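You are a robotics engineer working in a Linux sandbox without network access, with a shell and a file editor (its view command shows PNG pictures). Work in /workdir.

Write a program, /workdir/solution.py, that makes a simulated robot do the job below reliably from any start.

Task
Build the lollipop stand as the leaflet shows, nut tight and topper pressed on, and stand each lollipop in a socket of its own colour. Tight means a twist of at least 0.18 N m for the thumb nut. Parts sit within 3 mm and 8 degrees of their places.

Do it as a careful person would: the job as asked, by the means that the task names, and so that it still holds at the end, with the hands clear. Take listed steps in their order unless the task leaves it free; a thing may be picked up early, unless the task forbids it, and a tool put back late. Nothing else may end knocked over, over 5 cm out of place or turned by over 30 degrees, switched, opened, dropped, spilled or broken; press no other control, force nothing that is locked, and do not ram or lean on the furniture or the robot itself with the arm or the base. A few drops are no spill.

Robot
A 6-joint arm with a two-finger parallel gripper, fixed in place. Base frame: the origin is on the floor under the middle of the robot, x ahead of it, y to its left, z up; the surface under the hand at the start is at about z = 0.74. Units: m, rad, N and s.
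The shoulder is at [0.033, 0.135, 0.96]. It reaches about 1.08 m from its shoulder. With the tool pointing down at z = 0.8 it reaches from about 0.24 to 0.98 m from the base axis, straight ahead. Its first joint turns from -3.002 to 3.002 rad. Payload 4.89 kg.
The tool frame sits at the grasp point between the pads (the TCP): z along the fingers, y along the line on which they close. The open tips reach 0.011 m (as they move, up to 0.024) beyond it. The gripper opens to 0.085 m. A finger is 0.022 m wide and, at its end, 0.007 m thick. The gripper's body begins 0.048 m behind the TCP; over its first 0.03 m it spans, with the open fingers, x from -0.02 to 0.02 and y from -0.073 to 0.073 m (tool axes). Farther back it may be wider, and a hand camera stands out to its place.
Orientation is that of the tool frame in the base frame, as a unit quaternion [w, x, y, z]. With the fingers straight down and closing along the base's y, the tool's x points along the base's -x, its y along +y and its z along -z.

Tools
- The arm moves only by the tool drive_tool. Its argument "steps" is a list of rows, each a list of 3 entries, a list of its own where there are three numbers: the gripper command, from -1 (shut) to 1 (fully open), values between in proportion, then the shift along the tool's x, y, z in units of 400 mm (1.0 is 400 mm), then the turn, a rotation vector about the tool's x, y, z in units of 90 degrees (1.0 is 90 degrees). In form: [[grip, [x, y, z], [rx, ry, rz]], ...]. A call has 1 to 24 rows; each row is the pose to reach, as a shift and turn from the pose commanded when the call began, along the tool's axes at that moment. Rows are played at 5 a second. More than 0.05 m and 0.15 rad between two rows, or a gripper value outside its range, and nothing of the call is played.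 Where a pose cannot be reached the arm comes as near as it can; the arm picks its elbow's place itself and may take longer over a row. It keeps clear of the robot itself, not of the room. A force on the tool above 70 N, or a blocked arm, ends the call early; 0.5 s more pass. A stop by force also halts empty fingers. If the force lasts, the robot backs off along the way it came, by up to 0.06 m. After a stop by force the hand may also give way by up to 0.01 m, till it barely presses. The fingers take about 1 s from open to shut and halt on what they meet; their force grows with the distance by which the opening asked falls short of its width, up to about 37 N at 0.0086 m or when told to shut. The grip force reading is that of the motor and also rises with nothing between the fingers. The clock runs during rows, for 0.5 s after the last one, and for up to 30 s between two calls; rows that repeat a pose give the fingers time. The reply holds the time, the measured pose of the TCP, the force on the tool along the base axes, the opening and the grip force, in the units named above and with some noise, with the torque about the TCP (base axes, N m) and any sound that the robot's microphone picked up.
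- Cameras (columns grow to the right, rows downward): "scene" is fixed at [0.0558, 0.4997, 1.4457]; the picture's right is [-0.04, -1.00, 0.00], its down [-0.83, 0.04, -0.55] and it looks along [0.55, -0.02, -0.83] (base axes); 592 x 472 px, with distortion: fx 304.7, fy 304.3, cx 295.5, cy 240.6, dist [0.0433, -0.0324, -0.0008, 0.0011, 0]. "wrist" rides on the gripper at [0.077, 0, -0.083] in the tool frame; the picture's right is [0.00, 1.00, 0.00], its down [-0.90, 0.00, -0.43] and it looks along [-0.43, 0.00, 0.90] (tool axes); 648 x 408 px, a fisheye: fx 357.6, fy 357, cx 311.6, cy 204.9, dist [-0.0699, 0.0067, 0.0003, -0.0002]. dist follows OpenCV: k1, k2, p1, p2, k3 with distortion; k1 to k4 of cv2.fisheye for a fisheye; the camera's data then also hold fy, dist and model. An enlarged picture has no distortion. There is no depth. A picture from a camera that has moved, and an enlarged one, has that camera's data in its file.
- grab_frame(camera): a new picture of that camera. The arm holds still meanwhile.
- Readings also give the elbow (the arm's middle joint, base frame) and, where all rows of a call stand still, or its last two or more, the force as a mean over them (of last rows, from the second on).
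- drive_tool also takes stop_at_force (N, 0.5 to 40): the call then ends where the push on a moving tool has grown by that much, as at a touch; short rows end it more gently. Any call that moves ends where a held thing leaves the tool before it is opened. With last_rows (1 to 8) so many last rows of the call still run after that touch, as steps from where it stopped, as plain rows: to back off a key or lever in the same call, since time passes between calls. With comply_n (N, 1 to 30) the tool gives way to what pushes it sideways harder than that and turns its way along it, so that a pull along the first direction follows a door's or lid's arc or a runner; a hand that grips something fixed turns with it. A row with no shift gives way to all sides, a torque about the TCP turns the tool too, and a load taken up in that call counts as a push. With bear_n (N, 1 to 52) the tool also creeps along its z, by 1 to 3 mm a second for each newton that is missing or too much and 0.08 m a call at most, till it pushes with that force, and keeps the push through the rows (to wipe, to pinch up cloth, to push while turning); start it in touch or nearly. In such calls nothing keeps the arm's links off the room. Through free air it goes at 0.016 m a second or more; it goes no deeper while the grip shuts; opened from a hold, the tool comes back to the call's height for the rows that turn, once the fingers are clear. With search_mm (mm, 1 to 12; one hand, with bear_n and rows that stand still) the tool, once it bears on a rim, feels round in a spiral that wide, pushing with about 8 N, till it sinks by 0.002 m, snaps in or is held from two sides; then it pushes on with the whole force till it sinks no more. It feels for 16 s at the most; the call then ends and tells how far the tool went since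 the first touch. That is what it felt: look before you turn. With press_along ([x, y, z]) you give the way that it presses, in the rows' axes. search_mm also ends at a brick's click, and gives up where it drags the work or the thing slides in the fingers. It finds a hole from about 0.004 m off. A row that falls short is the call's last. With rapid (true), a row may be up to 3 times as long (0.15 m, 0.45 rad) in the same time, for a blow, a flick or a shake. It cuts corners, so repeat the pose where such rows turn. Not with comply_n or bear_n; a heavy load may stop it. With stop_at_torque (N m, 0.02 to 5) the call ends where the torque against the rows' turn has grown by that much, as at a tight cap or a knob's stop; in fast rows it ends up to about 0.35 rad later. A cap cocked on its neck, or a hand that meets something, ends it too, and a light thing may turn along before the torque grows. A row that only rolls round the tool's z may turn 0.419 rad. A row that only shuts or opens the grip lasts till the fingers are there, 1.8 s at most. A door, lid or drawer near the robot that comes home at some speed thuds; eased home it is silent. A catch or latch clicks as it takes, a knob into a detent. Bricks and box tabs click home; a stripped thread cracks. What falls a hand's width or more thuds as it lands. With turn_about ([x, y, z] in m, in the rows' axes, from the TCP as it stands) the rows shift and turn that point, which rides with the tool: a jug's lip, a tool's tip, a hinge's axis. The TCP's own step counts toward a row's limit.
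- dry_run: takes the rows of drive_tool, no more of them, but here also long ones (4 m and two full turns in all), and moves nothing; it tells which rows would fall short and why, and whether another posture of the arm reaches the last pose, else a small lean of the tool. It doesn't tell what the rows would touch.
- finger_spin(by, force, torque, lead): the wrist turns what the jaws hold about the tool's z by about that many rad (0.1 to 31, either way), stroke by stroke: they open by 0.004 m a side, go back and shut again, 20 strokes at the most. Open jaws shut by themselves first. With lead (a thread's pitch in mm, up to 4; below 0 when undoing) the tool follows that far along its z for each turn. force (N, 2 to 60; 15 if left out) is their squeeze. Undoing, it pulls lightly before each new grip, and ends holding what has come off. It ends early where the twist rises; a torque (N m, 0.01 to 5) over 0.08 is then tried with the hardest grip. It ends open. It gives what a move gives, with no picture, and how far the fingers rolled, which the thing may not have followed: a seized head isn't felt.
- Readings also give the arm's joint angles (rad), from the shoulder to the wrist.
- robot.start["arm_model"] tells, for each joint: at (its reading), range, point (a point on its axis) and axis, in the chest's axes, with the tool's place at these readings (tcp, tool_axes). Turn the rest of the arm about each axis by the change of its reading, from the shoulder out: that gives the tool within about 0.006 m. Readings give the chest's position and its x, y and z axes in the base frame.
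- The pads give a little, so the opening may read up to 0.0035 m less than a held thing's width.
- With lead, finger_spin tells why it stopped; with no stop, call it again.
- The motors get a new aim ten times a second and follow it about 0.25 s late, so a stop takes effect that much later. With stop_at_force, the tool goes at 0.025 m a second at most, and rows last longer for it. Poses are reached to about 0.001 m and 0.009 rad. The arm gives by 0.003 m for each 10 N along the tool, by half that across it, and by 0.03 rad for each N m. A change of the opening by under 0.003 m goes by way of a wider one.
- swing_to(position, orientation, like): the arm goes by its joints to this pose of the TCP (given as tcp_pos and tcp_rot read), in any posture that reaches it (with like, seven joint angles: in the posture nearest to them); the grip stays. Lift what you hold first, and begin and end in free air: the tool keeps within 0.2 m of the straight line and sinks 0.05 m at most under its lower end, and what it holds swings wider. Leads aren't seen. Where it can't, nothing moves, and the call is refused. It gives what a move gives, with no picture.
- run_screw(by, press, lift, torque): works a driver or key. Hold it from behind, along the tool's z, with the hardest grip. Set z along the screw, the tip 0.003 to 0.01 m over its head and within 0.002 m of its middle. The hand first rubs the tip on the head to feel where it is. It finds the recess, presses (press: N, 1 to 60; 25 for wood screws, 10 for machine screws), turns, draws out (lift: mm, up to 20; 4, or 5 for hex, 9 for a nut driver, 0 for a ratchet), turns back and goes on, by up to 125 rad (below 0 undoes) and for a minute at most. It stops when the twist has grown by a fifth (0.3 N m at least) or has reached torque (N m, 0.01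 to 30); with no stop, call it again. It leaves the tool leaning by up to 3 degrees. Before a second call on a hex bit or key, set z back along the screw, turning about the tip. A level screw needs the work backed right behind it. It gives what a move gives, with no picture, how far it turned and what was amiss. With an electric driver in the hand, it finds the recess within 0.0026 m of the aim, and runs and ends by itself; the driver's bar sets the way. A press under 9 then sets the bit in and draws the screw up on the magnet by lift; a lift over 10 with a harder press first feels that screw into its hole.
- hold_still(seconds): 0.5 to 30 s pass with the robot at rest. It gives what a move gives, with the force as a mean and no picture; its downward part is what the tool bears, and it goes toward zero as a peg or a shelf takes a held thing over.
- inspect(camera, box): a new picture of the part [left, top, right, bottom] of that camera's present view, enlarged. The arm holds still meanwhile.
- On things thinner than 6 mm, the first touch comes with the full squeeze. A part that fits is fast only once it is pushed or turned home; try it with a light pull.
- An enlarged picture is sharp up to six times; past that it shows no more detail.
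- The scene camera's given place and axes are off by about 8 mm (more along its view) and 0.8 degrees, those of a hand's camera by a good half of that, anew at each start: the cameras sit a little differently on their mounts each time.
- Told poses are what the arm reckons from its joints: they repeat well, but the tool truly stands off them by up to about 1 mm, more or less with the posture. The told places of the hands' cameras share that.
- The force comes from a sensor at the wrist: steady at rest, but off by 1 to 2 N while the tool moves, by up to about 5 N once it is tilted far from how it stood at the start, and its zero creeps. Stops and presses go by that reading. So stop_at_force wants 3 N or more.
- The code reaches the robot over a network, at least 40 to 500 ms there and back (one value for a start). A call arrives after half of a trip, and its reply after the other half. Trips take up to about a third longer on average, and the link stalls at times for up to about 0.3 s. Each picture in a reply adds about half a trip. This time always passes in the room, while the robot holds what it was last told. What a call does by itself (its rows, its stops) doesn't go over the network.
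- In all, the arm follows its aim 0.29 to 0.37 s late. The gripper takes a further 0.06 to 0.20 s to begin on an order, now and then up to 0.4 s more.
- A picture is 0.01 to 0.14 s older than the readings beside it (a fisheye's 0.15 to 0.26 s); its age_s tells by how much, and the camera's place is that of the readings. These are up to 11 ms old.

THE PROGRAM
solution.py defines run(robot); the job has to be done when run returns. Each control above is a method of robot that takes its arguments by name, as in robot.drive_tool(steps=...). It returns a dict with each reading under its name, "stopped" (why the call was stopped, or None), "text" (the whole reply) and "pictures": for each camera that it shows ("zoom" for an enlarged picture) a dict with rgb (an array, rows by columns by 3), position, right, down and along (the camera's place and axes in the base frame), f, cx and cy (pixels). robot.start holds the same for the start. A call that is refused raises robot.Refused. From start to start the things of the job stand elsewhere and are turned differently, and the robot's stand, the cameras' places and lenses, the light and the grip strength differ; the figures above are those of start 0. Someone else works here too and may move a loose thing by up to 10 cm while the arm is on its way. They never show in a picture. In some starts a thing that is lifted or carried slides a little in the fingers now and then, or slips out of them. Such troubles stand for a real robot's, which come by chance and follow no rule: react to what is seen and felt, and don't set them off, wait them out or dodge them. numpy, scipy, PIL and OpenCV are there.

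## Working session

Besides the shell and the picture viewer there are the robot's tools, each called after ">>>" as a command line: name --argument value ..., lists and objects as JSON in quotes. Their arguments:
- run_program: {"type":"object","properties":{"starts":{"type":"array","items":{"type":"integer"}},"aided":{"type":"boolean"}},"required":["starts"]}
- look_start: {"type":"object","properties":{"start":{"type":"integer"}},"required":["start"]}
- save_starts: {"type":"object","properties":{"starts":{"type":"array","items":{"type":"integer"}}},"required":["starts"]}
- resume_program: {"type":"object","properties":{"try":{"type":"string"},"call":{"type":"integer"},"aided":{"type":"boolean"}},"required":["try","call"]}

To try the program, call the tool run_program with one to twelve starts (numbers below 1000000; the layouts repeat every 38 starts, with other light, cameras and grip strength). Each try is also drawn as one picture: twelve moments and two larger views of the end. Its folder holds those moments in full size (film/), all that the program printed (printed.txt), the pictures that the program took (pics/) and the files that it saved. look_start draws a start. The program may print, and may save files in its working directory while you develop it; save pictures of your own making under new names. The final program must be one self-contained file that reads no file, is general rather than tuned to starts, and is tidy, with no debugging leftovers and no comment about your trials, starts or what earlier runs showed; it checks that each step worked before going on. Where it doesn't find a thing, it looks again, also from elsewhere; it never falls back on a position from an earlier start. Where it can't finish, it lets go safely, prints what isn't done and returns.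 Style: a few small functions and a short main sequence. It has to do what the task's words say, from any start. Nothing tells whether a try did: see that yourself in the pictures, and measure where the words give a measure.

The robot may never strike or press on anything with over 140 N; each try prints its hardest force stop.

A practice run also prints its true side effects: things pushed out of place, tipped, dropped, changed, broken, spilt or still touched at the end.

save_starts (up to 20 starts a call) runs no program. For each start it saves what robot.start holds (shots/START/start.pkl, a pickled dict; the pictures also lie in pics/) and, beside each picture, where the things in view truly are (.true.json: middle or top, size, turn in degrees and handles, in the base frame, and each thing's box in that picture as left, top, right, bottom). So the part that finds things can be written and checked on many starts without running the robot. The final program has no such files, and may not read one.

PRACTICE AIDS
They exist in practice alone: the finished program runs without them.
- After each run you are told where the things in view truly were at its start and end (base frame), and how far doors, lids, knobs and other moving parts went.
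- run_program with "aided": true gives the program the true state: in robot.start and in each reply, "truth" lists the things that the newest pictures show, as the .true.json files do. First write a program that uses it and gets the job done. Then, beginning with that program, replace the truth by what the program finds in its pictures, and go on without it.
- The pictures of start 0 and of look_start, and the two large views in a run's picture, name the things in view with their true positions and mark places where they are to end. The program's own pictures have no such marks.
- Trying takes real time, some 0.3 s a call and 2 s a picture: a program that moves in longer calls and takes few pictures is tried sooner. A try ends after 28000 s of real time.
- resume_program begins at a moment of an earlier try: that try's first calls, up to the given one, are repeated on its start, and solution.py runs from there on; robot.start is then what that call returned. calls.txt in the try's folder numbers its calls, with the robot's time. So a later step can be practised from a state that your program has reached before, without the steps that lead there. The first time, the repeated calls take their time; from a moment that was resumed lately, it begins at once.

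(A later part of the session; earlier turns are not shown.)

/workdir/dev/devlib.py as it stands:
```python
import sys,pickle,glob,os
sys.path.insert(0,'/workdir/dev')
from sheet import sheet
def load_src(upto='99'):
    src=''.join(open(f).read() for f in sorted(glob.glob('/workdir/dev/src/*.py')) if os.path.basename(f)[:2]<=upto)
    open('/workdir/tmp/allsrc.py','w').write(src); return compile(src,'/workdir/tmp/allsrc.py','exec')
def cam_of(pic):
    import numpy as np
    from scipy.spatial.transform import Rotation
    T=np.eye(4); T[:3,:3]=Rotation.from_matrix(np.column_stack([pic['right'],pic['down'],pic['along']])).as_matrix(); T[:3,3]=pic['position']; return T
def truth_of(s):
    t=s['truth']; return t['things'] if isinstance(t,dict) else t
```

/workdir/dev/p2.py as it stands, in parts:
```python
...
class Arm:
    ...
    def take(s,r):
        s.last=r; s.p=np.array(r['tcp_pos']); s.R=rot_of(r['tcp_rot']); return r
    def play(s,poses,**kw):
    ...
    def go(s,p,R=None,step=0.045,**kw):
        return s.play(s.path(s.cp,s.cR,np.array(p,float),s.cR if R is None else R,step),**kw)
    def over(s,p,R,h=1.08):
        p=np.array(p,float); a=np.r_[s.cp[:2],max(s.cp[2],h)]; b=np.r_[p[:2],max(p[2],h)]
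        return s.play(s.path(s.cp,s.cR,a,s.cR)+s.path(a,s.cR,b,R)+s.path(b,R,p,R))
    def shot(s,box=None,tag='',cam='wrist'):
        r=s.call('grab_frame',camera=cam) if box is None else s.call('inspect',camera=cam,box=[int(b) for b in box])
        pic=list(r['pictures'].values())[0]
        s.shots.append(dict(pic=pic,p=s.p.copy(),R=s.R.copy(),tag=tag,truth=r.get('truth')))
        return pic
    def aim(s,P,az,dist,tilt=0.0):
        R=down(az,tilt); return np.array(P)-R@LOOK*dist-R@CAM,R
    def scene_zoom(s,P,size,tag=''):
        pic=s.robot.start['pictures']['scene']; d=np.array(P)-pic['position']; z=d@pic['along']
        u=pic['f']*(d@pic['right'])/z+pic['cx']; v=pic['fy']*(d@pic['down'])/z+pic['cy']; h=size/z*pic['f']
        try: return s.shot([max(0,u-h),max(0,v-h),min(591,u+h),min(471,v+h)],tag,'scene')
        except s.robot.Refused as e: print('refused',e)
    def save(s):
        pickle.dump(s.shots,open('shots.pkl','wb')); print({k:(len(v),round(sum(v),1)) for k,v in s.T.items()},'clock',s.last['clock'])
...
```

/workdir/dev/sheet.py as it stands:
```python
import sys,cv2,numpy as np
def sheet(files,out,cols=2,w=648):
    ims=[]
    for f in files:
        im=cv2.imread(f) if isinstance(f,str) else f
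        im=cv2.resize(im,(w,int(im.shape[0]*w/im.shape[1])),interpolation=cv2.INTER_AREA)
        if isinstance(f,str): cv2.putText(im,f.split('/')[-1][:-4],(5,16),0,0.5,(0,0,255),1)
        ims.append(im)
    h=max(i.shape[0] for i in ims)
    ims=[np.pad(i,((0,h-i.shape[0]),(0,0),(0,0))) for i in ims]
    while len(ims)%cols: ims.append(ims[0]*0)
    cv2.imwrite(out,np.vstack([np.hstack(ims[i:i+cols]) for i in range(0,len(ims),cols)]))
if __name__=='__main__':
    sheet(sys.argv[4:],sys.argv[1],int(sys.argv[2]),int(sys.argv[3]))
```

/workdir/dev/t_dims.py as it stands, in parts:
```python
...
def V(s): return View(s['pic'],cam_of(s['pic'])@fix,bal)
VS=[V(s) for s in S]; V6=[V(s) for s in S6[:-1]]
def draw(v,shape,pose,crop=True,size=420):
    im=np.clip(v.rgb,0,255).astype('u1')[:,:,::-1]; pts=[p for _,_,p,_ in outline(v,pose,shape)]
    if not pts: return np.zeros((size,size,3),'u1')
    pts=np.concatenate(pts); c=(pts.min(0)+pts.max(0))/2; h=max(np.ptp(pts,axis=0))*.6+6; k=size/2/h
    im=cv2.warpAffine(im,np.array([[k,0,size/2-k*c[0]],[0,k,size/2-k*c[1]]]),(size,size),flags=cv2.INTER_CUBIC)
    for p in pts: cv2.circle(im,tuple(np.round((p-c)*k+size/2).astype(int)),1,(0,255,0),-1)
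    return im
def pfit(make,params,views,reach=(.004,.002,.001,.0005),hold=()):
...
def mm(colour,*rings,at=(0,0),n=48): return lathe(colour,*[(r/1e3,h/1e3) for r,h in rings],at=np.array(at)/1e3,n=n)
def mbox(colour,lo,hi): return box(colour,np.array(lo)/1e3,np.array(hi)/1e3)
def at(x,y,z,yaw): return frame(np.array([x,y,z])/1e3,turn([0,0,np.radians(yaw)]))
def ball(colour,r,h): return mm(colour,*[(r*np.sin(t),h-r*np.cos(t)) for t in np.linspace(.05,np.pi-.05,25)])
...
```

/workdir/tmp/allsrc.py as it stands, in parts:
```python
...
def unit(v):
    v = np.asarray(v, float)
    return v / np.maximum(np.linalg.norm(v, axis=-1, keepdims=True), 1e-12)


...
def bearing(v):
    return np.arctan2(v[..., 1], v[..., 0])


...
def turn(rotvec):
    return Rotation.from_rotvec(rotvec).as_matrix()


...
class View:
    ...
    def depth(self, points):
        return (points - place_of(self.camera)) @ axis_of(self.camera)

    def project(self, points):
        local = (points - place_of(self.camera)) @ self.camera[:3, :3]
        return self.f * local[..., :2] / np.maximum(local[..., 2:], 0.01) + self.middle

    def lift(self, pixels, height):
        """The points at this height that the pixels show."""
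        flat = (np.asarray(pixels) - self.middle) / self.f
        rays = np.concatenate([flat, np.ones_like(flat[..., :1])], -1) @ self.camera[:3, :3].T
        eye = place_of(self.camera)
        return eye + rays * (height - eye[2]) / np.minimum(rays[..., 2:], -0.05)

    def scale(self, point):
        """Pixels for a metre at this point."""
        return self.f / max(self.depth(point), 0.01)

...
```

View /workdir/tmp/a.png

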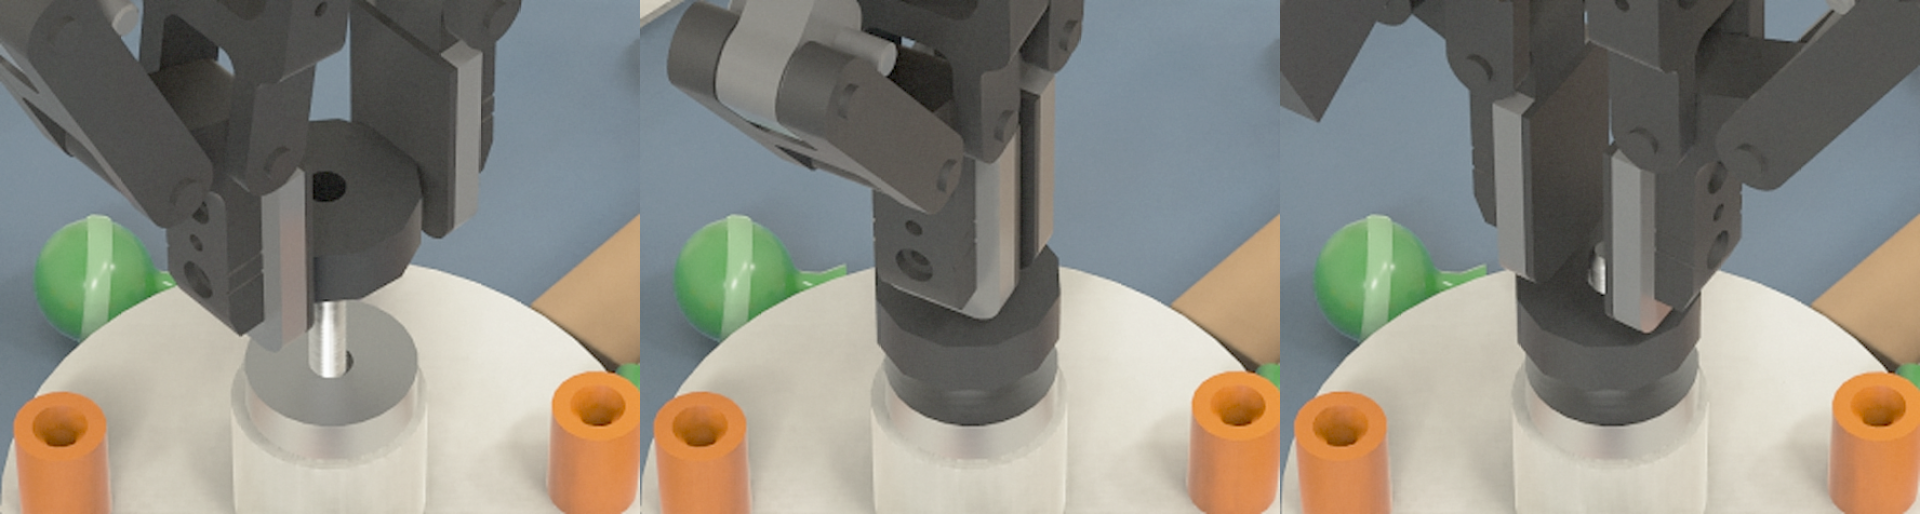

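```bash
cd /workdir/dev; python3 - <<'E'
import json,glob,collections
seen=collections.defaultdict(set)
for f in glob.glob('../shots/*/pics/*.true.json'):
    for t in json.load(open(f))['things']:
        seen[t['name']].add((tuple(t['size']),t['tilt'] if t['name']!='lollipop' else 0))
for k,v in seen.items(): print(k,sorted(v)[:12])
import pickle
S=pickle.load(open('../runs/004_start0/shots.pkl','rb'))
print([(i,s['tag']) for i,s in enumerate(S)])
E
cat t_dims2.py
```

```text
stand foot [((0.14, 0.14, 0.194), 0)]
large tier [((0.176, 0.176, 0.03), 0)]
small tier [((0.11, 0.11, 0.03), 0)]
short sleeve [((0.027, 0.027, 0.022), 0), ((0.027, 0.027, 0.022), 20), ((0.027, 0.027, 0.022), 22), ((0.027, 0.027, 0.022), 24)]
long sleeve [((0.027, 0.027, 0.06), 0), ((0.027, 0.027, 0.06), 90)]
collar [((0.028, 0.028, 0.008), 0), ((0.028, 0.028, 0.008), 24)]
lollipop [((0.027, 0.027, 0.094), 0)]
thumb nut [((0.03, 0.03, 0.014), 0)]
[(0, 'leaflet'), (1, 'leaflet'), (2, ''), (3, ''), (4, ''), (5, ''), (6, 'post'), (7, 'post'), (8, 'post side'), (9, 'post side'), (10, 'large'), (11, 'large'), (12, ''), (13, 'small'), (14, 'small'), (15, 'short'), (16, 'short'), (17, 'collar'), (18, 'collar'), (19, 'tray'), (20, 'tray'), (21, 'nut'), (22, 'nut'), (23, 'rack'), (24, 'rack'), (25, 'lolly'), (26, 'lolly')]
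from t_dims import *
ims=[]
def tier(cols):
    def make(x,y,z,yaw,R,th,rs,ro,hs,hb,a0,sx,sy,rh):
        sh=[mm('white',(R,0),(R,th)),mm(None,(rh,th),(rh,hb)),mbox('hole',(-sx,-sy,hb),(sx,sy,hb))]
        for k,c in enumerate(cols): 
            a=np.radians(a0+k*360/len(cols)); sh.append(mm(c,(ro,th),(ro,hs),at=(rs*np.cos(a),rs*np.sin(a))))
        return sh,at(x,y,z,yaw)
    return make
def show(r,vs): ims.extend(draw(v,*r) for v in vs)
r=pfit(tier(['red','yellow','green']*2),dict(x=368,y=630,z=740,yaw=-41,R=88,th=5,rs=76,ro=7,hs=25,hb=30,a0=0,sx=7.5,sy=4.5,rh=16),[VS[7],VS[8],VS[12]],hold=['rh']); show(r,[VS[7]])
def hub(x,y,rh): return [mm('white',(rh,30))],at(x,y,r[1][2,3]*1e3,0)
r=pfit(tier(['purple','orange']*2),dict(x=584,y=728,z=740,yaw=-150,R=55,th=5,rs=44,ro=7,hs=25,hb=30,a0=45,sx=7.5,sy=4.5,rh=16),[VS[9],VS[10],VS[7]],hold=['rh']); show(r,[VS[9]])
v=VS[8]; print('hub',np.linalg.norm(np.diff(v.lift(np.array([[793-648,1022-648],[1103-648,1022-648.]]),.77),axis=0)))
def post(x,y,yaw,sx,sy,h,rs,top,ch): return [mbox('metal',(-sx,-sy,h-ch),(sx,sy,h-ch)),mm('metal',(rs,h),(rs,top-1),(rs-1,top))],at(x,y,740,yaw)
F=[v for v,s in zip(V6,S6) if s['tag'] in('foot','post')]
r=pfit(post,dict(x=P0[0,3]*1e3,y=P0[1,3]*1e3,yaw=-45,sx=7,sy=4,h=158,rs=3,top=194,ch=1),F+[VS[5]],hold=['ch']); show(r,[VS[5],F[3],F[-1]])
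def foot(x,y,z,R,z0,z1,fil): return foot_shape(R/1e3,z0/1e3,z1/1e3,fil/1e3),at(x,y,z,-45)
r=pfit(foot,dict(x=P0[0,3]*1e3,y=P0[1,3]*1e3,z=740,R=70,z0=2,z1=8.5,fil=1.5),F[:-1]+[VS[6]],hold=['z']); show(r,[VS[6]])
def lolly(x,y,z,yaw,pitch,rb,rband,wb,L,rs,rn,hn):
    sh=[ball('orange',rb,0),mm('orange',(rband,-wb),(rband,wb)),mm('orange',(2.5,-14),(rn,-hn)),mm('white',(rs,-hn),(rs,-L+.7),(rs-.7,-L))]
    return sh,at(x,y,z,yaw)@frame([0,0,0],turn([0,np.radians(pitch),0]))
r=pfit(lolly,dict(x=502+2.5,y=332-33,z=753.5,yaw=-86,pitch=82,rb=13,rband=13.5,wb=2.5,L=81,rs=2,rn=5,hn=23),[VS[15],VS[6]]+V6[:2]); show(r,[VS[15]])
def topper(x,y,rb,hb,rband,wb,rs): return [ball('pink',rb,hb),mm('white',(rband,hb-wb),(rband,hb+wb)),mm('pink',(rs,0),(rs,hb))],at(x,y,740,0)
v=VS[12]; c=v.lift(np.array([370,326.]),.795); print(c)
r=pfit(topper,dict(x=c[0]*1e3,y=c[1]*1e3,rb=23,hb=52,rband=24,wb=3,rs=9),[VS[12],VS[7]]+V6[:4],reach=(.01,.006,.003,.001)); show(r,[VS[12],V6[1],V6[3]])
def disc(col,n):
    def make(x,y,R,h,rh,yaw): return [mm(col,(R,h),n=n),mm('hole',(rh,h))],at(x,y,740,yaw)
    return make
r=pfit(disc('grey',48),dict(x=242,y=865,R=14,h=8,rh=3.4,yaw=0),[VS[11]],hold=['h','yaw']); show(r,[VS[11]])
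r=pfit(disc('dark',12),dict(x=231,y=529,R=15,h=14,rh=3,yaw=79),[VS[13]],hold=['h']); show(r,[VS[13]])
def sleeve(x,y,R,rh): return [mm('pink',(R,0),(R,60)),mm('hole',(rh,60))],at(x,y,740,0)
r=pfit(sleeve,dict(x=410,y=459,R=13.5,rh=8.5),[VS[6],V6[1]]); 
sheet(ims,'../tmp/a.png',4,400)
```

```bash
cd /workdir/dev; python3 - <<'E'
from devlib import *
import numpy as np,cv2
ims=[]
for n in (0,1,2,3,9,15,19,29,31,33,35):
    S=pickle.load(open(f'../runs/006_start{n}/shots.pkl','rb'))
    for s in S:
        if s['truth'] is None or 'dist' in s['pic']: continue
        for t in truth_of(s):
            if t['name']=='ball topper':
                T=cam_of(s['pic']); d=np.linalg.inv(T)@np.r_[t['centre'],1]; f=s['pic']['f']
                u,v=f*d[:2]/d[2]+[s['pic']['cx'],s['pic']['cy']]; h=0.065*f/d[2]
                if 30<u<620 and 30<v<620 and len(ims)<24:
                    k=150/h; ims.append(cv2.warpAffine(s['pic']['rgb'][:,:,::-1],np.array([[k,0,150-k*u],[0,k,150-k*v]]),(300,300),flags=cv2.INTER_CUBIC)); print(n,s['tag'],t)
sheet(ims,'../tmp/a.png',6,300)
E
```

```text
Traceback (most recent call last):
  File "<stdin>", line 14, in <module>
  File "/workdir/dev/sheet.py", line 9, in sheet
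    h=max(i.shape[0] for i in ims)
ValueError: max() iterable argument is empty
```

View /workdir/tmp/a.png

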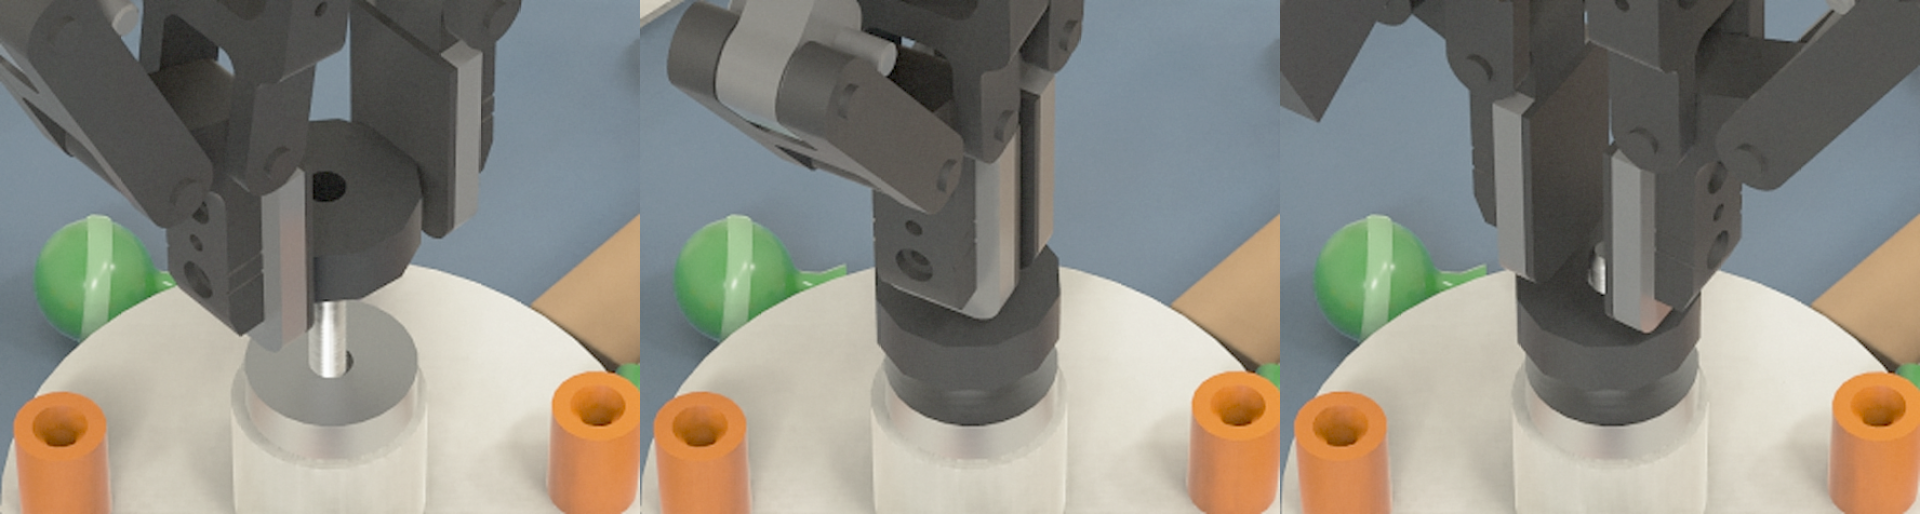

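```bash
cd /workdir/dev; python3 - <<'E'
from t_dims import *
v=VS[12]; c=v.lift(np.array([370,326.]),.795); print(c)
ims=[]
for v in VS+V6:
    P=np.r_[c[:2],.786]; u=v.project(P); s=v.scale(P)
    if (u>20).all() and (u<630).all() and v.depth(P)>.05:
        k=200/(0.07*s); ims.append(cv2.warpAffine(np.clip(v.rgb,0,255).astype('u1')[:,:,::-1],np.array([[k,0,200-k*u[0]],[0,k,200-k*u[1]]]),(400,400),flags=cv2.INTER_CUBIC))
sheet(ims,'../tmp/a.png',4,400)
E
```

```text
[0.23 0.7  0.8 ]
```

View /workdir/tmp/a.png

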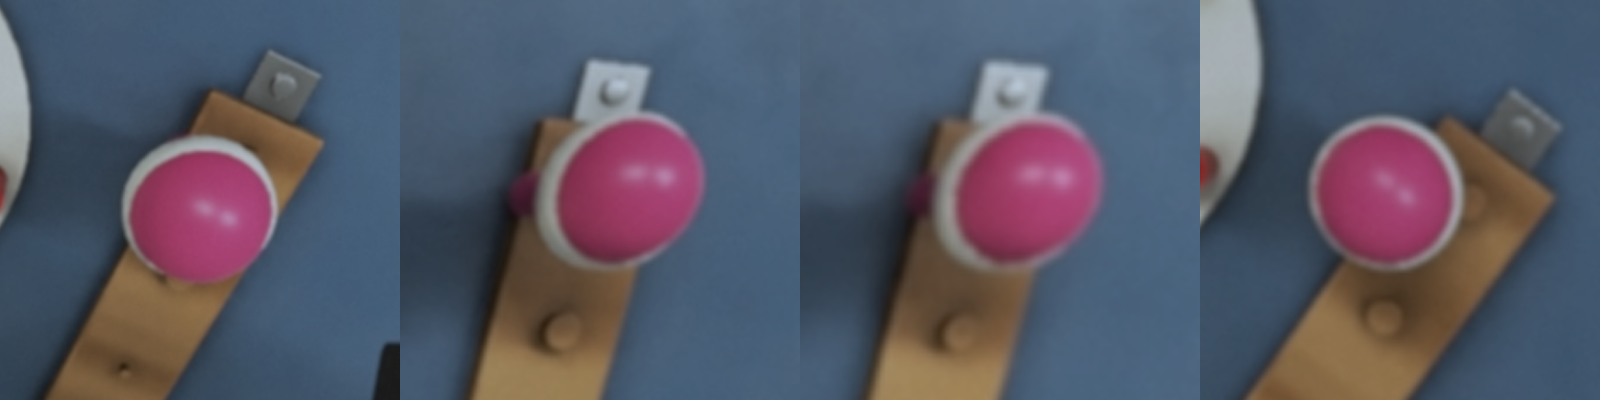

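```bash
cd /workdir/dev; python3 - <<'E'
from t_dims import *
def topper(x,y,rb,hb,rband,wb): return [ball('pink',rb,hb),mm('white',(rband,hb-wb),(rband,hb+wb))],at(x,y,740,0)
v=VS[12]; c=v.lift(np.array([370,326.]),.795); print(c*1e3)
vs=[v for v in VS+V6 if (v.project(np.r_[c[:2],.786])>20).all() and (v.project(np.r_[c[:2],.786])<630).all() and v.depth(np.r_[c[:2],.786])>.05]
r=pfit(topper,dict(x=c[0]*1e3,y=c[1]*1e3,rb=23,hb=62,rband=24,wb=3),vs,reach=(.01,.006,.003,.001))
E
cat > /workdir/solution.py <<'E'
exec(open('/workdir/dev/p2.py').read().split('def run(')[0])
def brief(r): return ' '.join(l for l in r['text'].split('\n') if not l.startswith(('chest','elbow','joint','tcp_rot')))
def run(robot):
    a=Arm(robot)
    def gap(w):
        a.grip=w/0.085*2-1; r=a.play([(a.cp,a.cR)]); print('gap',w,r['width'],r['gripper_force'])
    robot.start['pictures']=pickle.load(open('/workdir/shots/0/start.pkl','rb'))['pictures']
    F=np.array([.5518,.4801,.74])
    gap(0.042); print(a.p)
    a.go(a.cp+[0,0,-0.0175],stop_at_force=5); print(brief(a.last)); a.scene_zoom(F+[0,0,.18],0.04,'nut regrip')
    for k in range(3):
        t=time.time(); r=a.take(robot.finger_spin(by=31,force=15,torque=0.25,lead=1.0)); print('spin',brief(r),r.keys(),time.time()-t); a.scene_zoom(F+[0,0,.18],0.04,'nut spun')
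        if r['stopped']: break
    a.cp,a.cR=a.p,a.R; a.grip=0; a.go(a.cp+[0,0,.1]); a.scene_zoom(F+[0,0,.18],0.04,'nut done')
    T=np.array([.232,.70,.79])
    for az in (250,330):
        p,R=a.aim(T,np.radians(az),0.2,-0.75); a.over(p,R,1.08); a.shot([200,90,430,320],'topper')
    a.save()
E
```

```text
[232.67 698.18 795.  ]
{'x': 234.01, 'y': 694.31, 'rb': 23.09, 'hb': 62.13, 'rband': 25.39, 'wb': 3.62} med 0.29
```

>>> resume_program --try "runs/007_start0" --call 104 --aided true

```text
start 0: the program crashed; ended at 207 s after 0 calls; force stops 0; side effects: lolly foot is still touched; picture: runs/008_start0/film.png
truly, at the start (base frame, m): stand foot middle [0.552, 0.481, 0.837], turned -45.0 degrees; large tier middle [0.368, 0.63, 0.755], turned -41.0 degrees; small tier middle [0.584, 0.728, 0.755], turned -150.0 degrees; short sleeve middle [0.547, 0.86, 0.751], turned -29.0 degrees; long sleeve middle [0.41, 0.459, 0.77], turned -109.0 degrees; collar middle [0.242, 0.865, 0.744], turned -55.0 degrees; lollipop middle [0.788, 0.197, 0.752], turned 20.0 degrees; lollipop middle [0.67, 0.635, 0.748], turned 159.0 degrees; lollipop middle [0.72, 0.489, 0.748], turned -179.0 degrees; lollipop middle [0.895, 0.355, 0.748], turned 33.0 degrees; lollipop middle [0.436, 0.389, 0.748], turned -56.0 degrees; lollipop middle [0.696, 0.405, 0.752], turned -119.0 degrees; lollipop middle [0.658, 0.439, 0.748], turned 131.0 degrees; lollipop middle [0.633, 0.557, 0.748], turned 173.0 degrees; lollipop middle [0.78, 0.351, 0.752], turned 174.0 degrees; lollipop middle [0.502, 0.332, 0.748], turned 4.0 degrees
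truly, at the end (base frame, m): stand foot middle [0.552, 0.481, 0.837], turned -45.0 degrees; large tier middle [0.552, 0.48, 0.795], turned -45.0 degrees; small tier middle [0.552, 0.481, 0.885], turned 135.0 degrees; collar middle [0.552, 0.48, 0.904], turned -85.0 degrees; lollipop middle [0.788, 0.197, 0.752], turned 20.0 degrees; lollipop middle [0.67, 0.635, 0.748], turned 159.0 degrees; lollipop middle [0.72, 0.489, 0.748], turned -179.0 degrees; lollipop middle [0.895, 0.355, 0.748], turned 33.0 degrees; lollipop middle [0.436, 0.389, 0.748], turned -56.0 degrees; lollipop middle [0.696, 0.405, 0.752], turned -119.0 degrees; lollipop middle [0.658, 0.439, 0.748], turned 131.0 degrees; lollipop middle [0.633, 0.557, 0.748], turned 173.0 degrees; lollipop middle [0.78, 0.351, 0.752], turned 174.0 degrees; lollipop middle [0.502, 0.332, 0.748], turned 4.0 degrees; thumb nut middle [0.552, 0.481, 0.921], turned -106.0 degrees; ball topper middle [0.233, 0.696, 0.786], turned 31.0 degrees
Traceback (most recent call last):
  File "solution.py", line 1, in <module>
    exec(open('/workdir/dev/p2.py').read().split('def run(')[0])
    ~~~~^^^^^^^^^^^^^^^^^^^^^^^^^^^^^^^^^^^^^^^^^^^^^^^^^^^^^^^^
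  File "<string>", line 11, in <module>
NameError: name 'np' is not defined
```

```bash
cd /workdir; python3 - <<'E'
old=open('runs/007_start0/solution.py').read().split('def run(')[0]
open('dev/probe_head.py','w').write(old)
s=open('solution.py').read().split('\n',1)[1]
open('solution.py','w').write(old+s.replace('.232,.70,.79','.233,.696,.786'))
E
```

```text
(no output)
```

>>> resume_program --try "runs/007_start0" --call 104 --aided true

```text
start 0: the program ran to its end; ended at 395 s after 15 calls; force stops 0; side effects: none; picture: runs/009_start0/film.png
truly, at the start (base frame, m): stand foot middle [0.552, 0.481, 0.837], turned -45.0 degrees; large tier middle [0.368, 0.63, 0.755], turned -41.0 degrees; small tier middle [0.584, 0.728, 0.755], turned -150.0 degrees; short sleeve middle [0.547, 0.86, 0.751], turned -29.0 degrees; long sleeve middle [0.41, 0.459, 0.77], turned -109.0 degrees; collar middle [0.242, 0.865, 0.744], turned -55.0 degrees; lollipop middle [0.788, 0.197, 0.752], turned 20.0 degrees; lollipop middle [0.67, 0.635, 0.748], turned 159.0 degrees; lollipop middle [0.72, 0.489, 0.748], turned -179.0 degrees; lollipop middle [0.895, 0.355, 0.748], turned 33.0 degrees; lollipop middle [0.436, 0.389, 0.748], turned -56.0 degrees; lollipop middle [0.696, 0.405, 0.752], turned -119.0 degrees; lollipop middle [0.658, 0.439, 0.748], turned 131.0 degrees; lollipop middle [0.633, 0.557, 0.748], turned 173.0 degrees; lollipop middle [0.78, 0.351, 0.752], turned 174.0 degrees; lollipop middle [0.502, 0.332, 0.748], turned 4.0 degrees
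truly, at the end (base frame, m): stand foot middle [0.552, 0.481, 0.837], turned -45.0 degrees; large tier middle [0.552, 0.48, 0.795], turned -48.0 degrees; lollipop middle [0.72, 0.489, 0.748], turned -179.0 degrees; lollipop middle [0.895, 0.355, 0.748], turned 33.0 degrees; lollipop middle [0.436, 0.389, 0.748], turned -56.0 degrees; lollipop middle [0.502, 0.332, 0.748], turned 4.0 degrees; ball topper middle [0.233, 0.696, 0.786], turned 31.0 degrees
gap 0.042 0.042 0.0
[0.5518 0.4813 0.9548]
clock: 209.8 tcp_pos: [0.5519, 0.4814, 0.9377] contact_force: [-0.2, -0.6, 1.0] wrist_torque: [0.09, -0.02, 0.01] width: 0.042 gripper_force: 0.2
spin clock: 277.7 tcp_pos: [0.5512, 0.4803, 0.9356] contact_force: [-0.6, -0.2, 0.5] mean force: [-0.56, -0.14, 0.68] wrist_torque: [0.05, -0.08, 0.0] width: 0.0428 gripper_force: 0.1 fingers rolled: 18.85 strokes: 7 dict_keys(['stopped', 'text', 'clock', 'tcp_pos', 'tcp_rot', 'contact_force', 'mean force', 'wrist_torque', 'width', 'gripper_force', 'joint angles', 'elbow', 'chest position', 'chest axes', 'fingers rolled', 'strokes', 'truth', 'pictures']) 123.88585186004639
spin clock: 341.2 tcp_pos: [0.5515, 0.4805, 0.9348] contact_force: [-0.6, -0.1, 0.2] mean force: [-0.71, -0.12, 0.29] wrist_torque: [0.02, -0.08, -0.02] width: 0.0431 gripper_force: 0.0 fingers rolled: 15.708 strokes: 6 dict_keys(['stopped', 'text', 'clock', 'tcp_pos', 'tcp_rot', 'contact_force', 'mean force', 'wrist_torque', 'width', 'gripper_force', 'joint angles', 'elbow', 'chest position', 'chest axes', 'fingers rolled', 'strokes', 'truth', 'pictures']) 123.014479637146
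spin clock: 381.4 tcp_pos: [0.5516, 0.4806, 0.9339] contact_force: [-0.8, -0.1, 1.1] mean force: [-0.82, -0.03, 0.97] wrist_torque: [0.02, -0.1, -0.02] width: 0.0435 gripper_force: 0.0 fingers rolled: 4.416 strokes: 4 stopped: the twist at the wrist rose to the torque asked for dict_keys(['stopped', 'text', 'clock', 'tcp_pos', 'tcp_rot', 'contact_force', 'mean force', 'wrist_torque', 'width', 'gripper_force', 'joint angles', 'elbow', 'chest position', 'chest axes', 'fingers rolled', 'strokes', 'truth', 'pictures']) 71.28878092765808
{'drive_tool': (5, 12.0), 'inspect': (7, 11.3)} clock 394.8
```

```bash
cd /workdir/dev; python3 -c "
import pickle,numpy as np
from sheet import sheet
s=pickle.load(open('../runs/009_start0/shots.pkl','rb'))
g=lambda im:(255*(im/255.)**0.7).astype('u1')
sheet([g(x['pic']['rgb'][:,:,::-1].copy()) for x in s if x['tag']!='nut spun'],'../tmp/a.png',2,560)
for x in s:
    t=x['truth']; t=t['things'] if isinstance(t,dict) else t
    print(x['tag'],t and [y for y in t if y['name'] in('thumb nut','ball topper')])
"; cat ../runs/009_start0/calls.txt | tail -16
```

```text
nut regrip [{'name': 'thumb nut', 'centre': [0.552, 0.481, 0.921], 'size': [0.03, 0.03, 0.014], 'yaw': -106.0, 'tilt': 0, 'foot_top_z': [0.914, 0.928]}, {'name': 'ball topper', 'centre': [0.233, 0.696, 0.786], 'size': [0.048, 0.048, 0.076], 'yaw': 31.0, 'tilt': 0, 'foot_top_z': [0.748, 0.824]}]
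nut spun [{'name': 'thumb nut', 'centre': [0.552, 0.481, 0.918], 'size': [0.03, 0.03, 0.014], 'yaw': -106.0, 'tilt': 0, 'foot_top_z': [0.911, 0.925]}, {'name': 'ball topper', 'centre': [0.233, 0.696, 0.786], 'size': [0.048, 0.048, 0.076], 'yaw': 31.0, 'tilt': 0, 'foot_top_z': [0.748, 0.824]}]
nut spun [{'name': 'thumb nut', 'centre': [0.552, 0.481, 0.915], 'size': [0.03, 0.03, 0.014], 'yaw': 75.0, 'tilt': 0, 'foot_top_z': [0.908, 0.922]}, {'name': 'ball topper', 'centre': [0.233, 0.696, 0.786], 'size': [0.048, 0.048, 0.076], 'yaw': 31.0, 'tilt': 0, 'foot_top_z': [0.748, 0.824]}]
nut spun [{'name': 'thumb nut', 'centre': [0.552, 0.481, 0.914], 'size': [0.03, 0.03, 0.014], 'yaw': 143.0, 'tilt': 0, 'foot_top_z': [0.907, 0.921]}, {'name': 'ball topper', 'centre': [0.233, 0.696, 0.786], 'size': [0.048, 0.048, 0.076], 'yaw': 31.0, 'tilt': 0, 'foot_top_z': [0.748, 0.824]}]
nut done [{'name': 'thumb nut', 'centre': [0.552, 0.481, 0.914], 'size': [0.03, 0.03, 0.014], 'yaw': 143.0, 'tilt': 0, 'foot_top_z': [0.907, 0.921]}, {'name': 'ball topper', 'centre': [0.233, 0.696, 0.786], 'size': [0.048, 0.048, 0.076], 'yaw': 31.0, 'tilt': 0, 'foot_top_z': [0.748, 0.824]}]
topper [{'name': 'thumb nut', 'centre': [0.552, 0.481, 0.914], 'size': [0.03, 0.03, 0.014], 'yaw': 143.0, 'tilt': 0, 'foot_top_z': [0.907, 0.921]}, {'name': 'ball topper', 'centre': [0.233, 0.696, 0.786], 'size': [0.048, 0.048, 0.076], 'yaw': 31.0, 'tilt': 0, 'foot_top_z': [0.748, 0.824]}]
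topper [{'name': 'thumb nut', 'centre': [0.552, 0.481, 0.914], 'size': [0.03, 0.03, 0.014], 'yaw': 143.0, 'tilt': 0, 'foot_top_z': [0.907, 0.921]}, {'name': 'ball topper', 'centre': [0.233, 0.696, 0.786], 'size': [0.048, 0.048, 0.076], 'yaw': 31.0, 'tilt': 0, 'foot_top_z': [0.748, 0.824]}]
104 206.7 s inspect
105 208.3 s drive_tool
106 209.8 s drive_tool
107 210.0 s inspect
108 277.7 s finger_spin
109 277.8 s inspect
110 341.2 s finger_spin
111 341.4 s inspect
112 381.4 s finger_spin
113 381.6 s inspect
114 383.7 s drive_tool
115 383.9 s inspect
116 389.0 s drive_tool
117 389.1 s inspect
118 394.8 s drive_tool
119 395.0 s inspect
```

View /workdir/tmp/a.png

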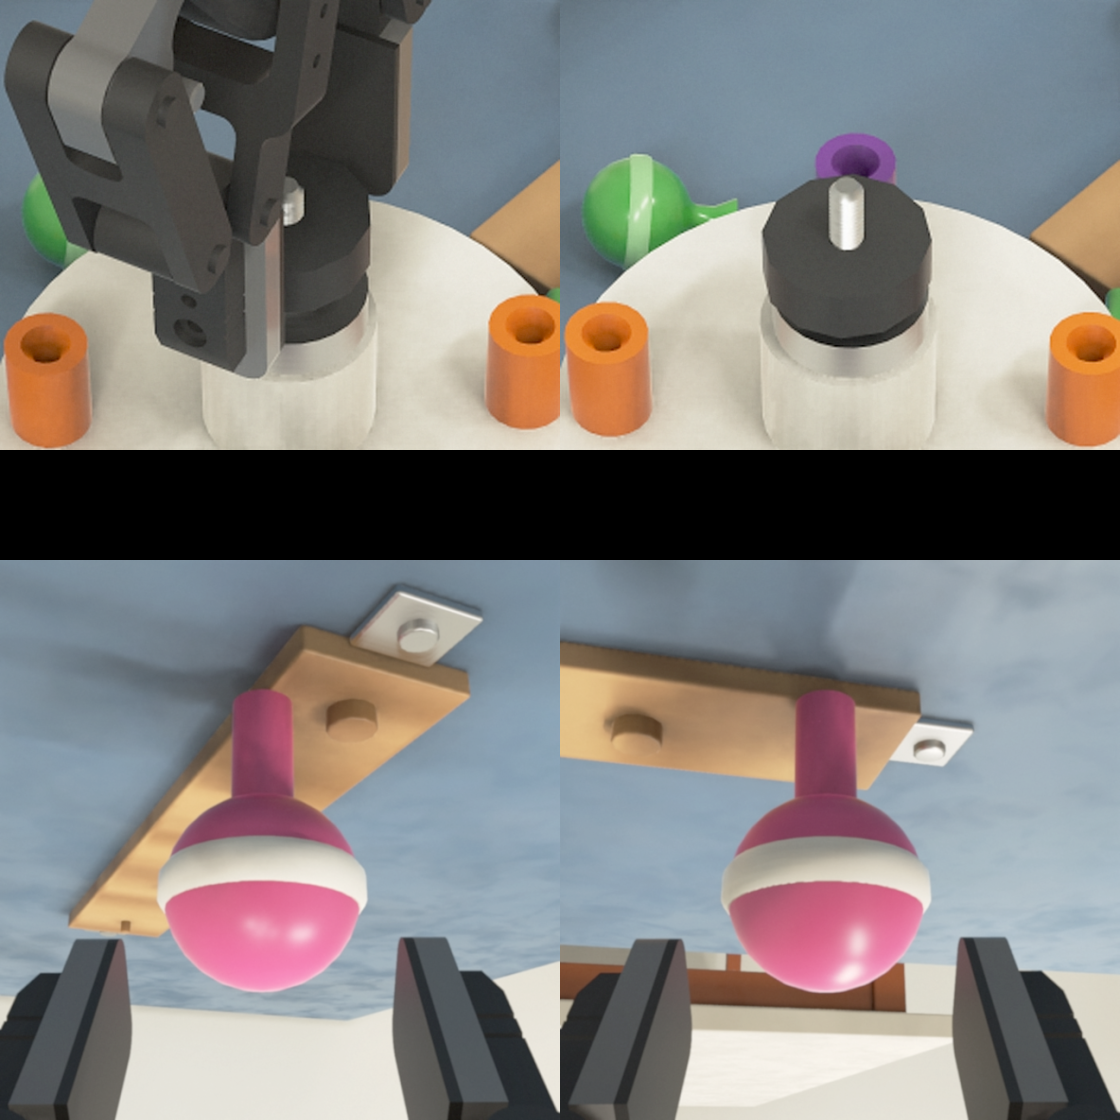

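```bash
cd /workdir
cd dev; python3 - <<'E'
from t_dims import *
T=[V(s) for s in pickle.load(open('../runs/009_start0/shots.pkl','rb')) if s['tag']=='topper']
def topper(x,y,rb,hb,rband,wb,rs): return [ball('pink',rb,hb),mm('white',(rband,hb-wb),(rband,hb+wb)),mm('pink',(rs,0),(rs,hb))],at(x,y,748,0)
r=pfit(topper,dict(x=233,y=696,rb=23,hb=53,rband=24,wb=4,rs=8),T)
ims=[draw(T[0],*r,size=560)]
for i in (12,14,6): ims.append(np.clip(VS[i].rgb,0,255).astype('u1')[:,:,::-1].copy())
sheet(ims,'../tmp/a.png',2,648)
print([(i,s['tag']) for i,s in enumerate(S)])
E
```

```text
{'x': 233.36, 'y': 695.1, 'rb': 23.92, 'hb': 52.14, 'rband': 25.21, 'wb': 3.36, 'rs': 7.94} med 0.34
[(0, 'leaflet'), (1, ''), (2, ''), (3, ''), (4, ''), (5, 'post'), (6, 'post side'), (7, 'large'), (8, ''), (9, 'small'), (10, 'short'), (11, 'collar'), (12, 'tray'), (13, 'nut'), (14, 'rack'), (15, 'lolly')]
```

View /workdir/tmp/a.png

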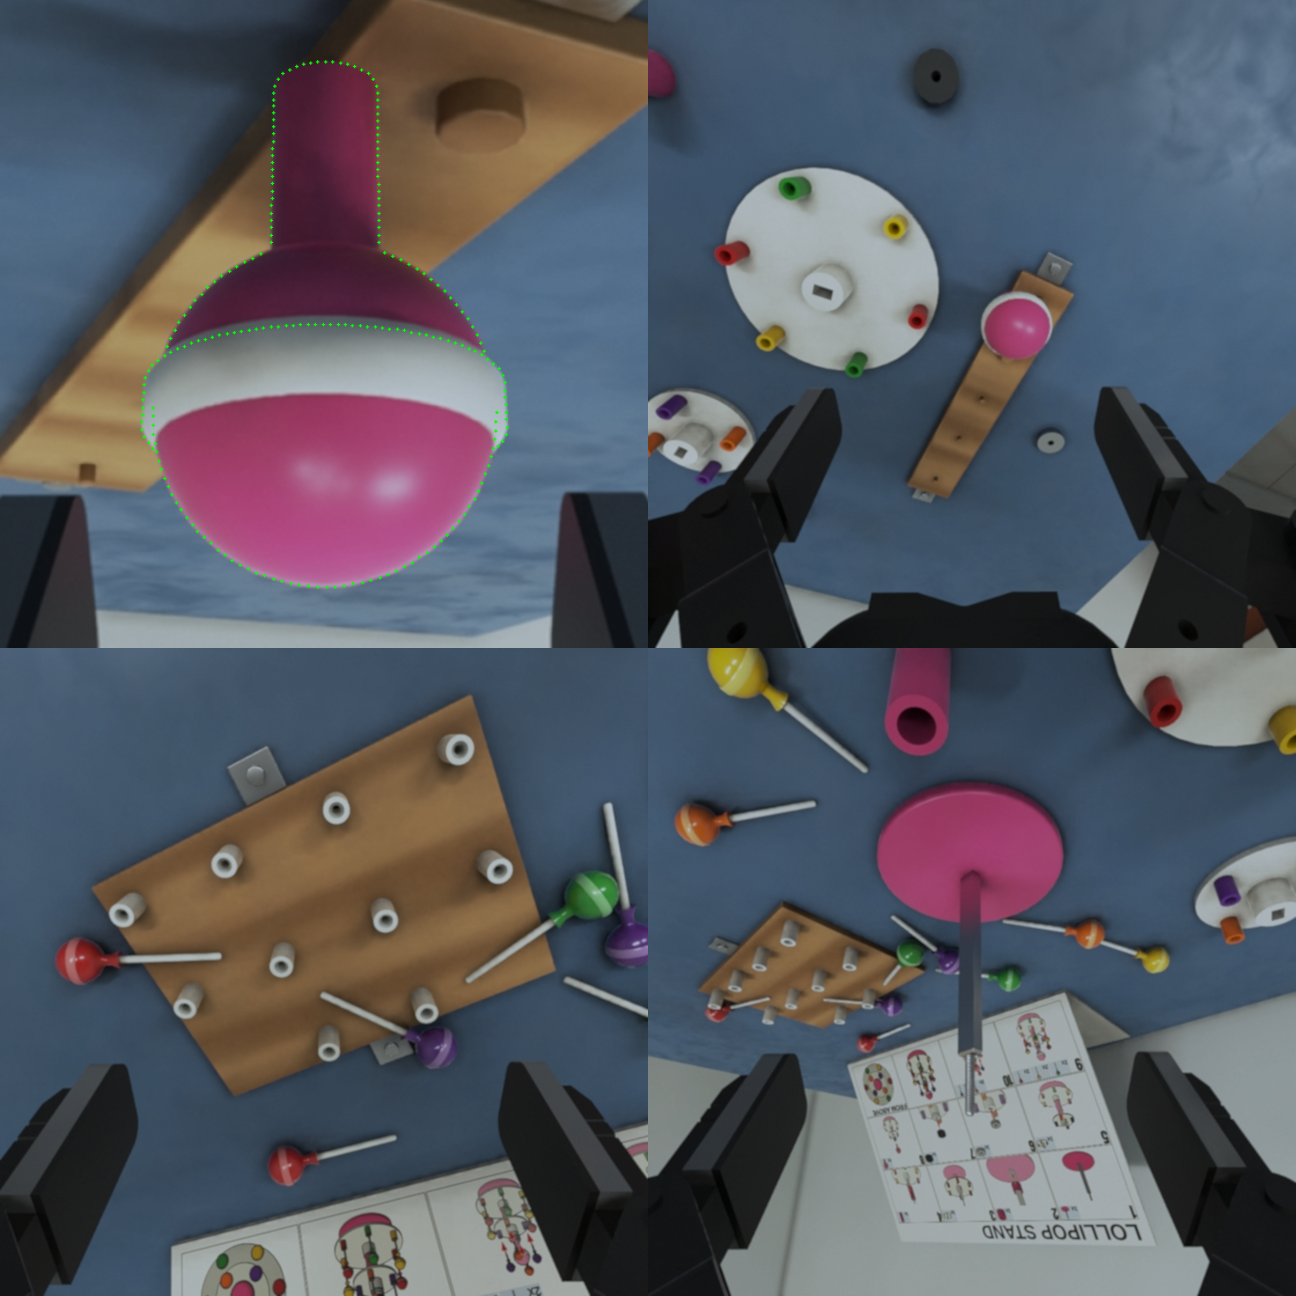

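```bash
cd /workdir/dev; python3 - <<'E'
from t_dims import *
v=VS[14]
c=v.lift(np.array([[93,888],[471,695],[555,970],[235,1096.]])-[0,648],.748)*1e3; print(c,np.linalg.norm(c-np.roll(c,1,0),axis=1))
s=v.lift(np.array([[124,910],[226,863],[336,809],[459,749],[186,1008],[281,967],[385,921],[498,870],[328,1050],[425,1013.]])-[0,648],.768)*1e3
mid=c.mean(0); ex=unit(c[0]-c[1]); yaw=bearing(ex); print(mid,np.degrees(yaw)); Rm=turn([0,0,yaw]); print((s-mid)@Rm)
def rack(x,y,yaw,L,W,th,px,py,ro,hs,ox,oy,rh):
    sh=[mbox('wood',(-L,-W,0),(L,W,th))]
    for i,j in [(i,-1) for i in(-1.5,-.5,.5,1.5)]+[(i,0) for i in(-1.5,-.5,.5,1.5)]+[(-.5,1),(.5,1)]:
        sh.append(mm('white',(ro,th),(ro,hs),at=(i*px+ox,j*py*sg+oy)))
    return sh,at(x,y,740,yaw)
sg=np.sign(((s-mid)@Rm)[-1,1]); print(sg)
r=pfit(rack,dict(x=mid[0],y=mid[1],yaw=np.degrees(yaw),L=88,W=68,th=8,px=50,py=50,ro=5.5,hs=28,ox=0,oy=0,rh=2),[VS[14],VS[6],VS[15]]+V6[:2],hold=['rh'],reach=(.006,.003,.002,.001))
ims=[draw(VS[14],*r,size=600)]
v=VS[12]
c=v.lift(np.array([[1021,270],[1074,295],[950,497],[907,487.]])-[648,0],.748)*1e3; print(c,np.linalg.norm(c-np.roll(c,1,0),axis=1))
mid=c.mean(0); yaw=bearing(c[3]-c[0]); Rm=turn([0,0,yaw])
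print((v.lift(np.array([[1002,358],[982,398],[958,438],[935,478.]])-[648,0],.752)*1e3-mid)@Rm)
print((v.lift(np.array([[1040,252],[1072,263],[912,497],[931,502.]])-[648,0],.742)*1e3-mid)@Rm)
# leaflet
v=VS[6]
b=v.lift(np.array([[848,1066],[1066,991],[1130,1037.]])-648,.74); print('leaflet',b,np.linalg.norm(b[0]-b[1]),np.linalg.norm(b[2]-b[1]))
for h in (.98,1.0,1.01,1.02):
    t=v.lift(np.array([[903,1240],[1154,1243.]])-648,h) ; print(h,t,np.linalg.norm(t[0]-t[1]))
import json
for n in (0,1,2,3,9,15,19,29,31,33,35):
    S=pickle.load(open(f'../runs/006_start{n}/shots.pkl','rb'))
    L=[t for s in S if s['truth'] for t in truth_of(s) if t['name']=='leaflet']; F=[t for s in S if s['truth'] for t in truth_of(s) if t['name']=='stand foot']
    print(n,L[:1],F[0]['centre'],F[0]['yaw'])
sheet(ims,'../tmp/a.png',1,600)
E
```

```text
[[756.25 163.29 748.  ]
 [601.85 317.8  748.  ]
 [714.44 429.62 748.  ]
 [869.27 275.31 748.  ]] [159.13 218.44 158.68 218.6 ]
[735.45 296.51 748.  ] -45.01971164093502
[[ 90.43 -63.96  20.  ]
 [ 29.81 -62.49  20.  ]
 [-30.92 -62.43  20.  ]
 [-92.66 -62.21  20.  ]
 [ 92.52  -0.04  20.  ]
 [ 31.44   0.29  20.  ]
 [-30.43   0.05  20.  ]
 [-92.18  -0.69  20.  ]
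 [ 31.32  60.64  20.  ]
 [-29.81  61.48  20.  ]]
1.0
{'x': 744.2, 'y': 301.3, 'yaw': -45.09, 'L': 100.65, 'W': 68.04, 'th': 10.82, 'px': 61.94, 'py': 61.86, 'ro': 6.33, 'hs': 29.23, 'ox': -2.49, 'oy': -10.13} med 0.36
[[216.72 673.58 748.  ]
 [180.91 710.26 748.  ]
 [371.81 902.65 748.  ]
 [411.23 870.73 748.  ]] [276.95  51.26 271.03  50.73]
[[-57.75  -3.81   4.  ]
 [ -9.69  -1.58   4.  ]
 [ 46.11  -2.81   4.  ]
 [108.95  -3.2    4.  ]]
[[-156.17  -16.76   -6.  ]
 [-159.     12.05   -6.  ]
 [ 159.87  -12.96   -6.  ]
 [ 158.64   10.44   -6.  ]]
leaflet [[1.06 0.26 0.74]
 [0.78 0.59 0.74]
 [0.93 0.72 0.74]] 0.4368857234609806 0.19364116707042908
0.98 [[0.52 0.45 0.99]
 [0.53 0.56 1.  ]] 0.110609251661202
1.0 [[0.06 0.51 0.99]
 [0.06 0.4  0.98]] 0.11291517188876472
1.01 [[-0.17  0.55  0.98]
 [-0.18  0.32  0.98]] 0.22467738366374804
1.02 [[-0.41  0.58  0.98]
 [-0.41  0.24  0.97]] 0.3364395954387314
0 [] [0.552, 0.481, 0.837] -45.0
1 [] [0.453, 0.401, 0.837] 125.0
2 [] [0.449, 0.306, 0.837] 63.0
3 [] [0.564, 0.511, 0.837] -48.0
9 [] [0.482, 0.554, 0.837] -130.0
15 [] [0.68, -0.4, 0.837] -90.0
19 [] [0.739, -0.104, 0.837] 18.0
29 [] [0.548, 0.5, 0.837] -72.0
31 [] [0.612, -0.249, 0.837] 90.0
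33 [] [0.587, 0.445, 0.837] -45.0
35 [] [0.445, 0.339, 0.837] 149.0
```

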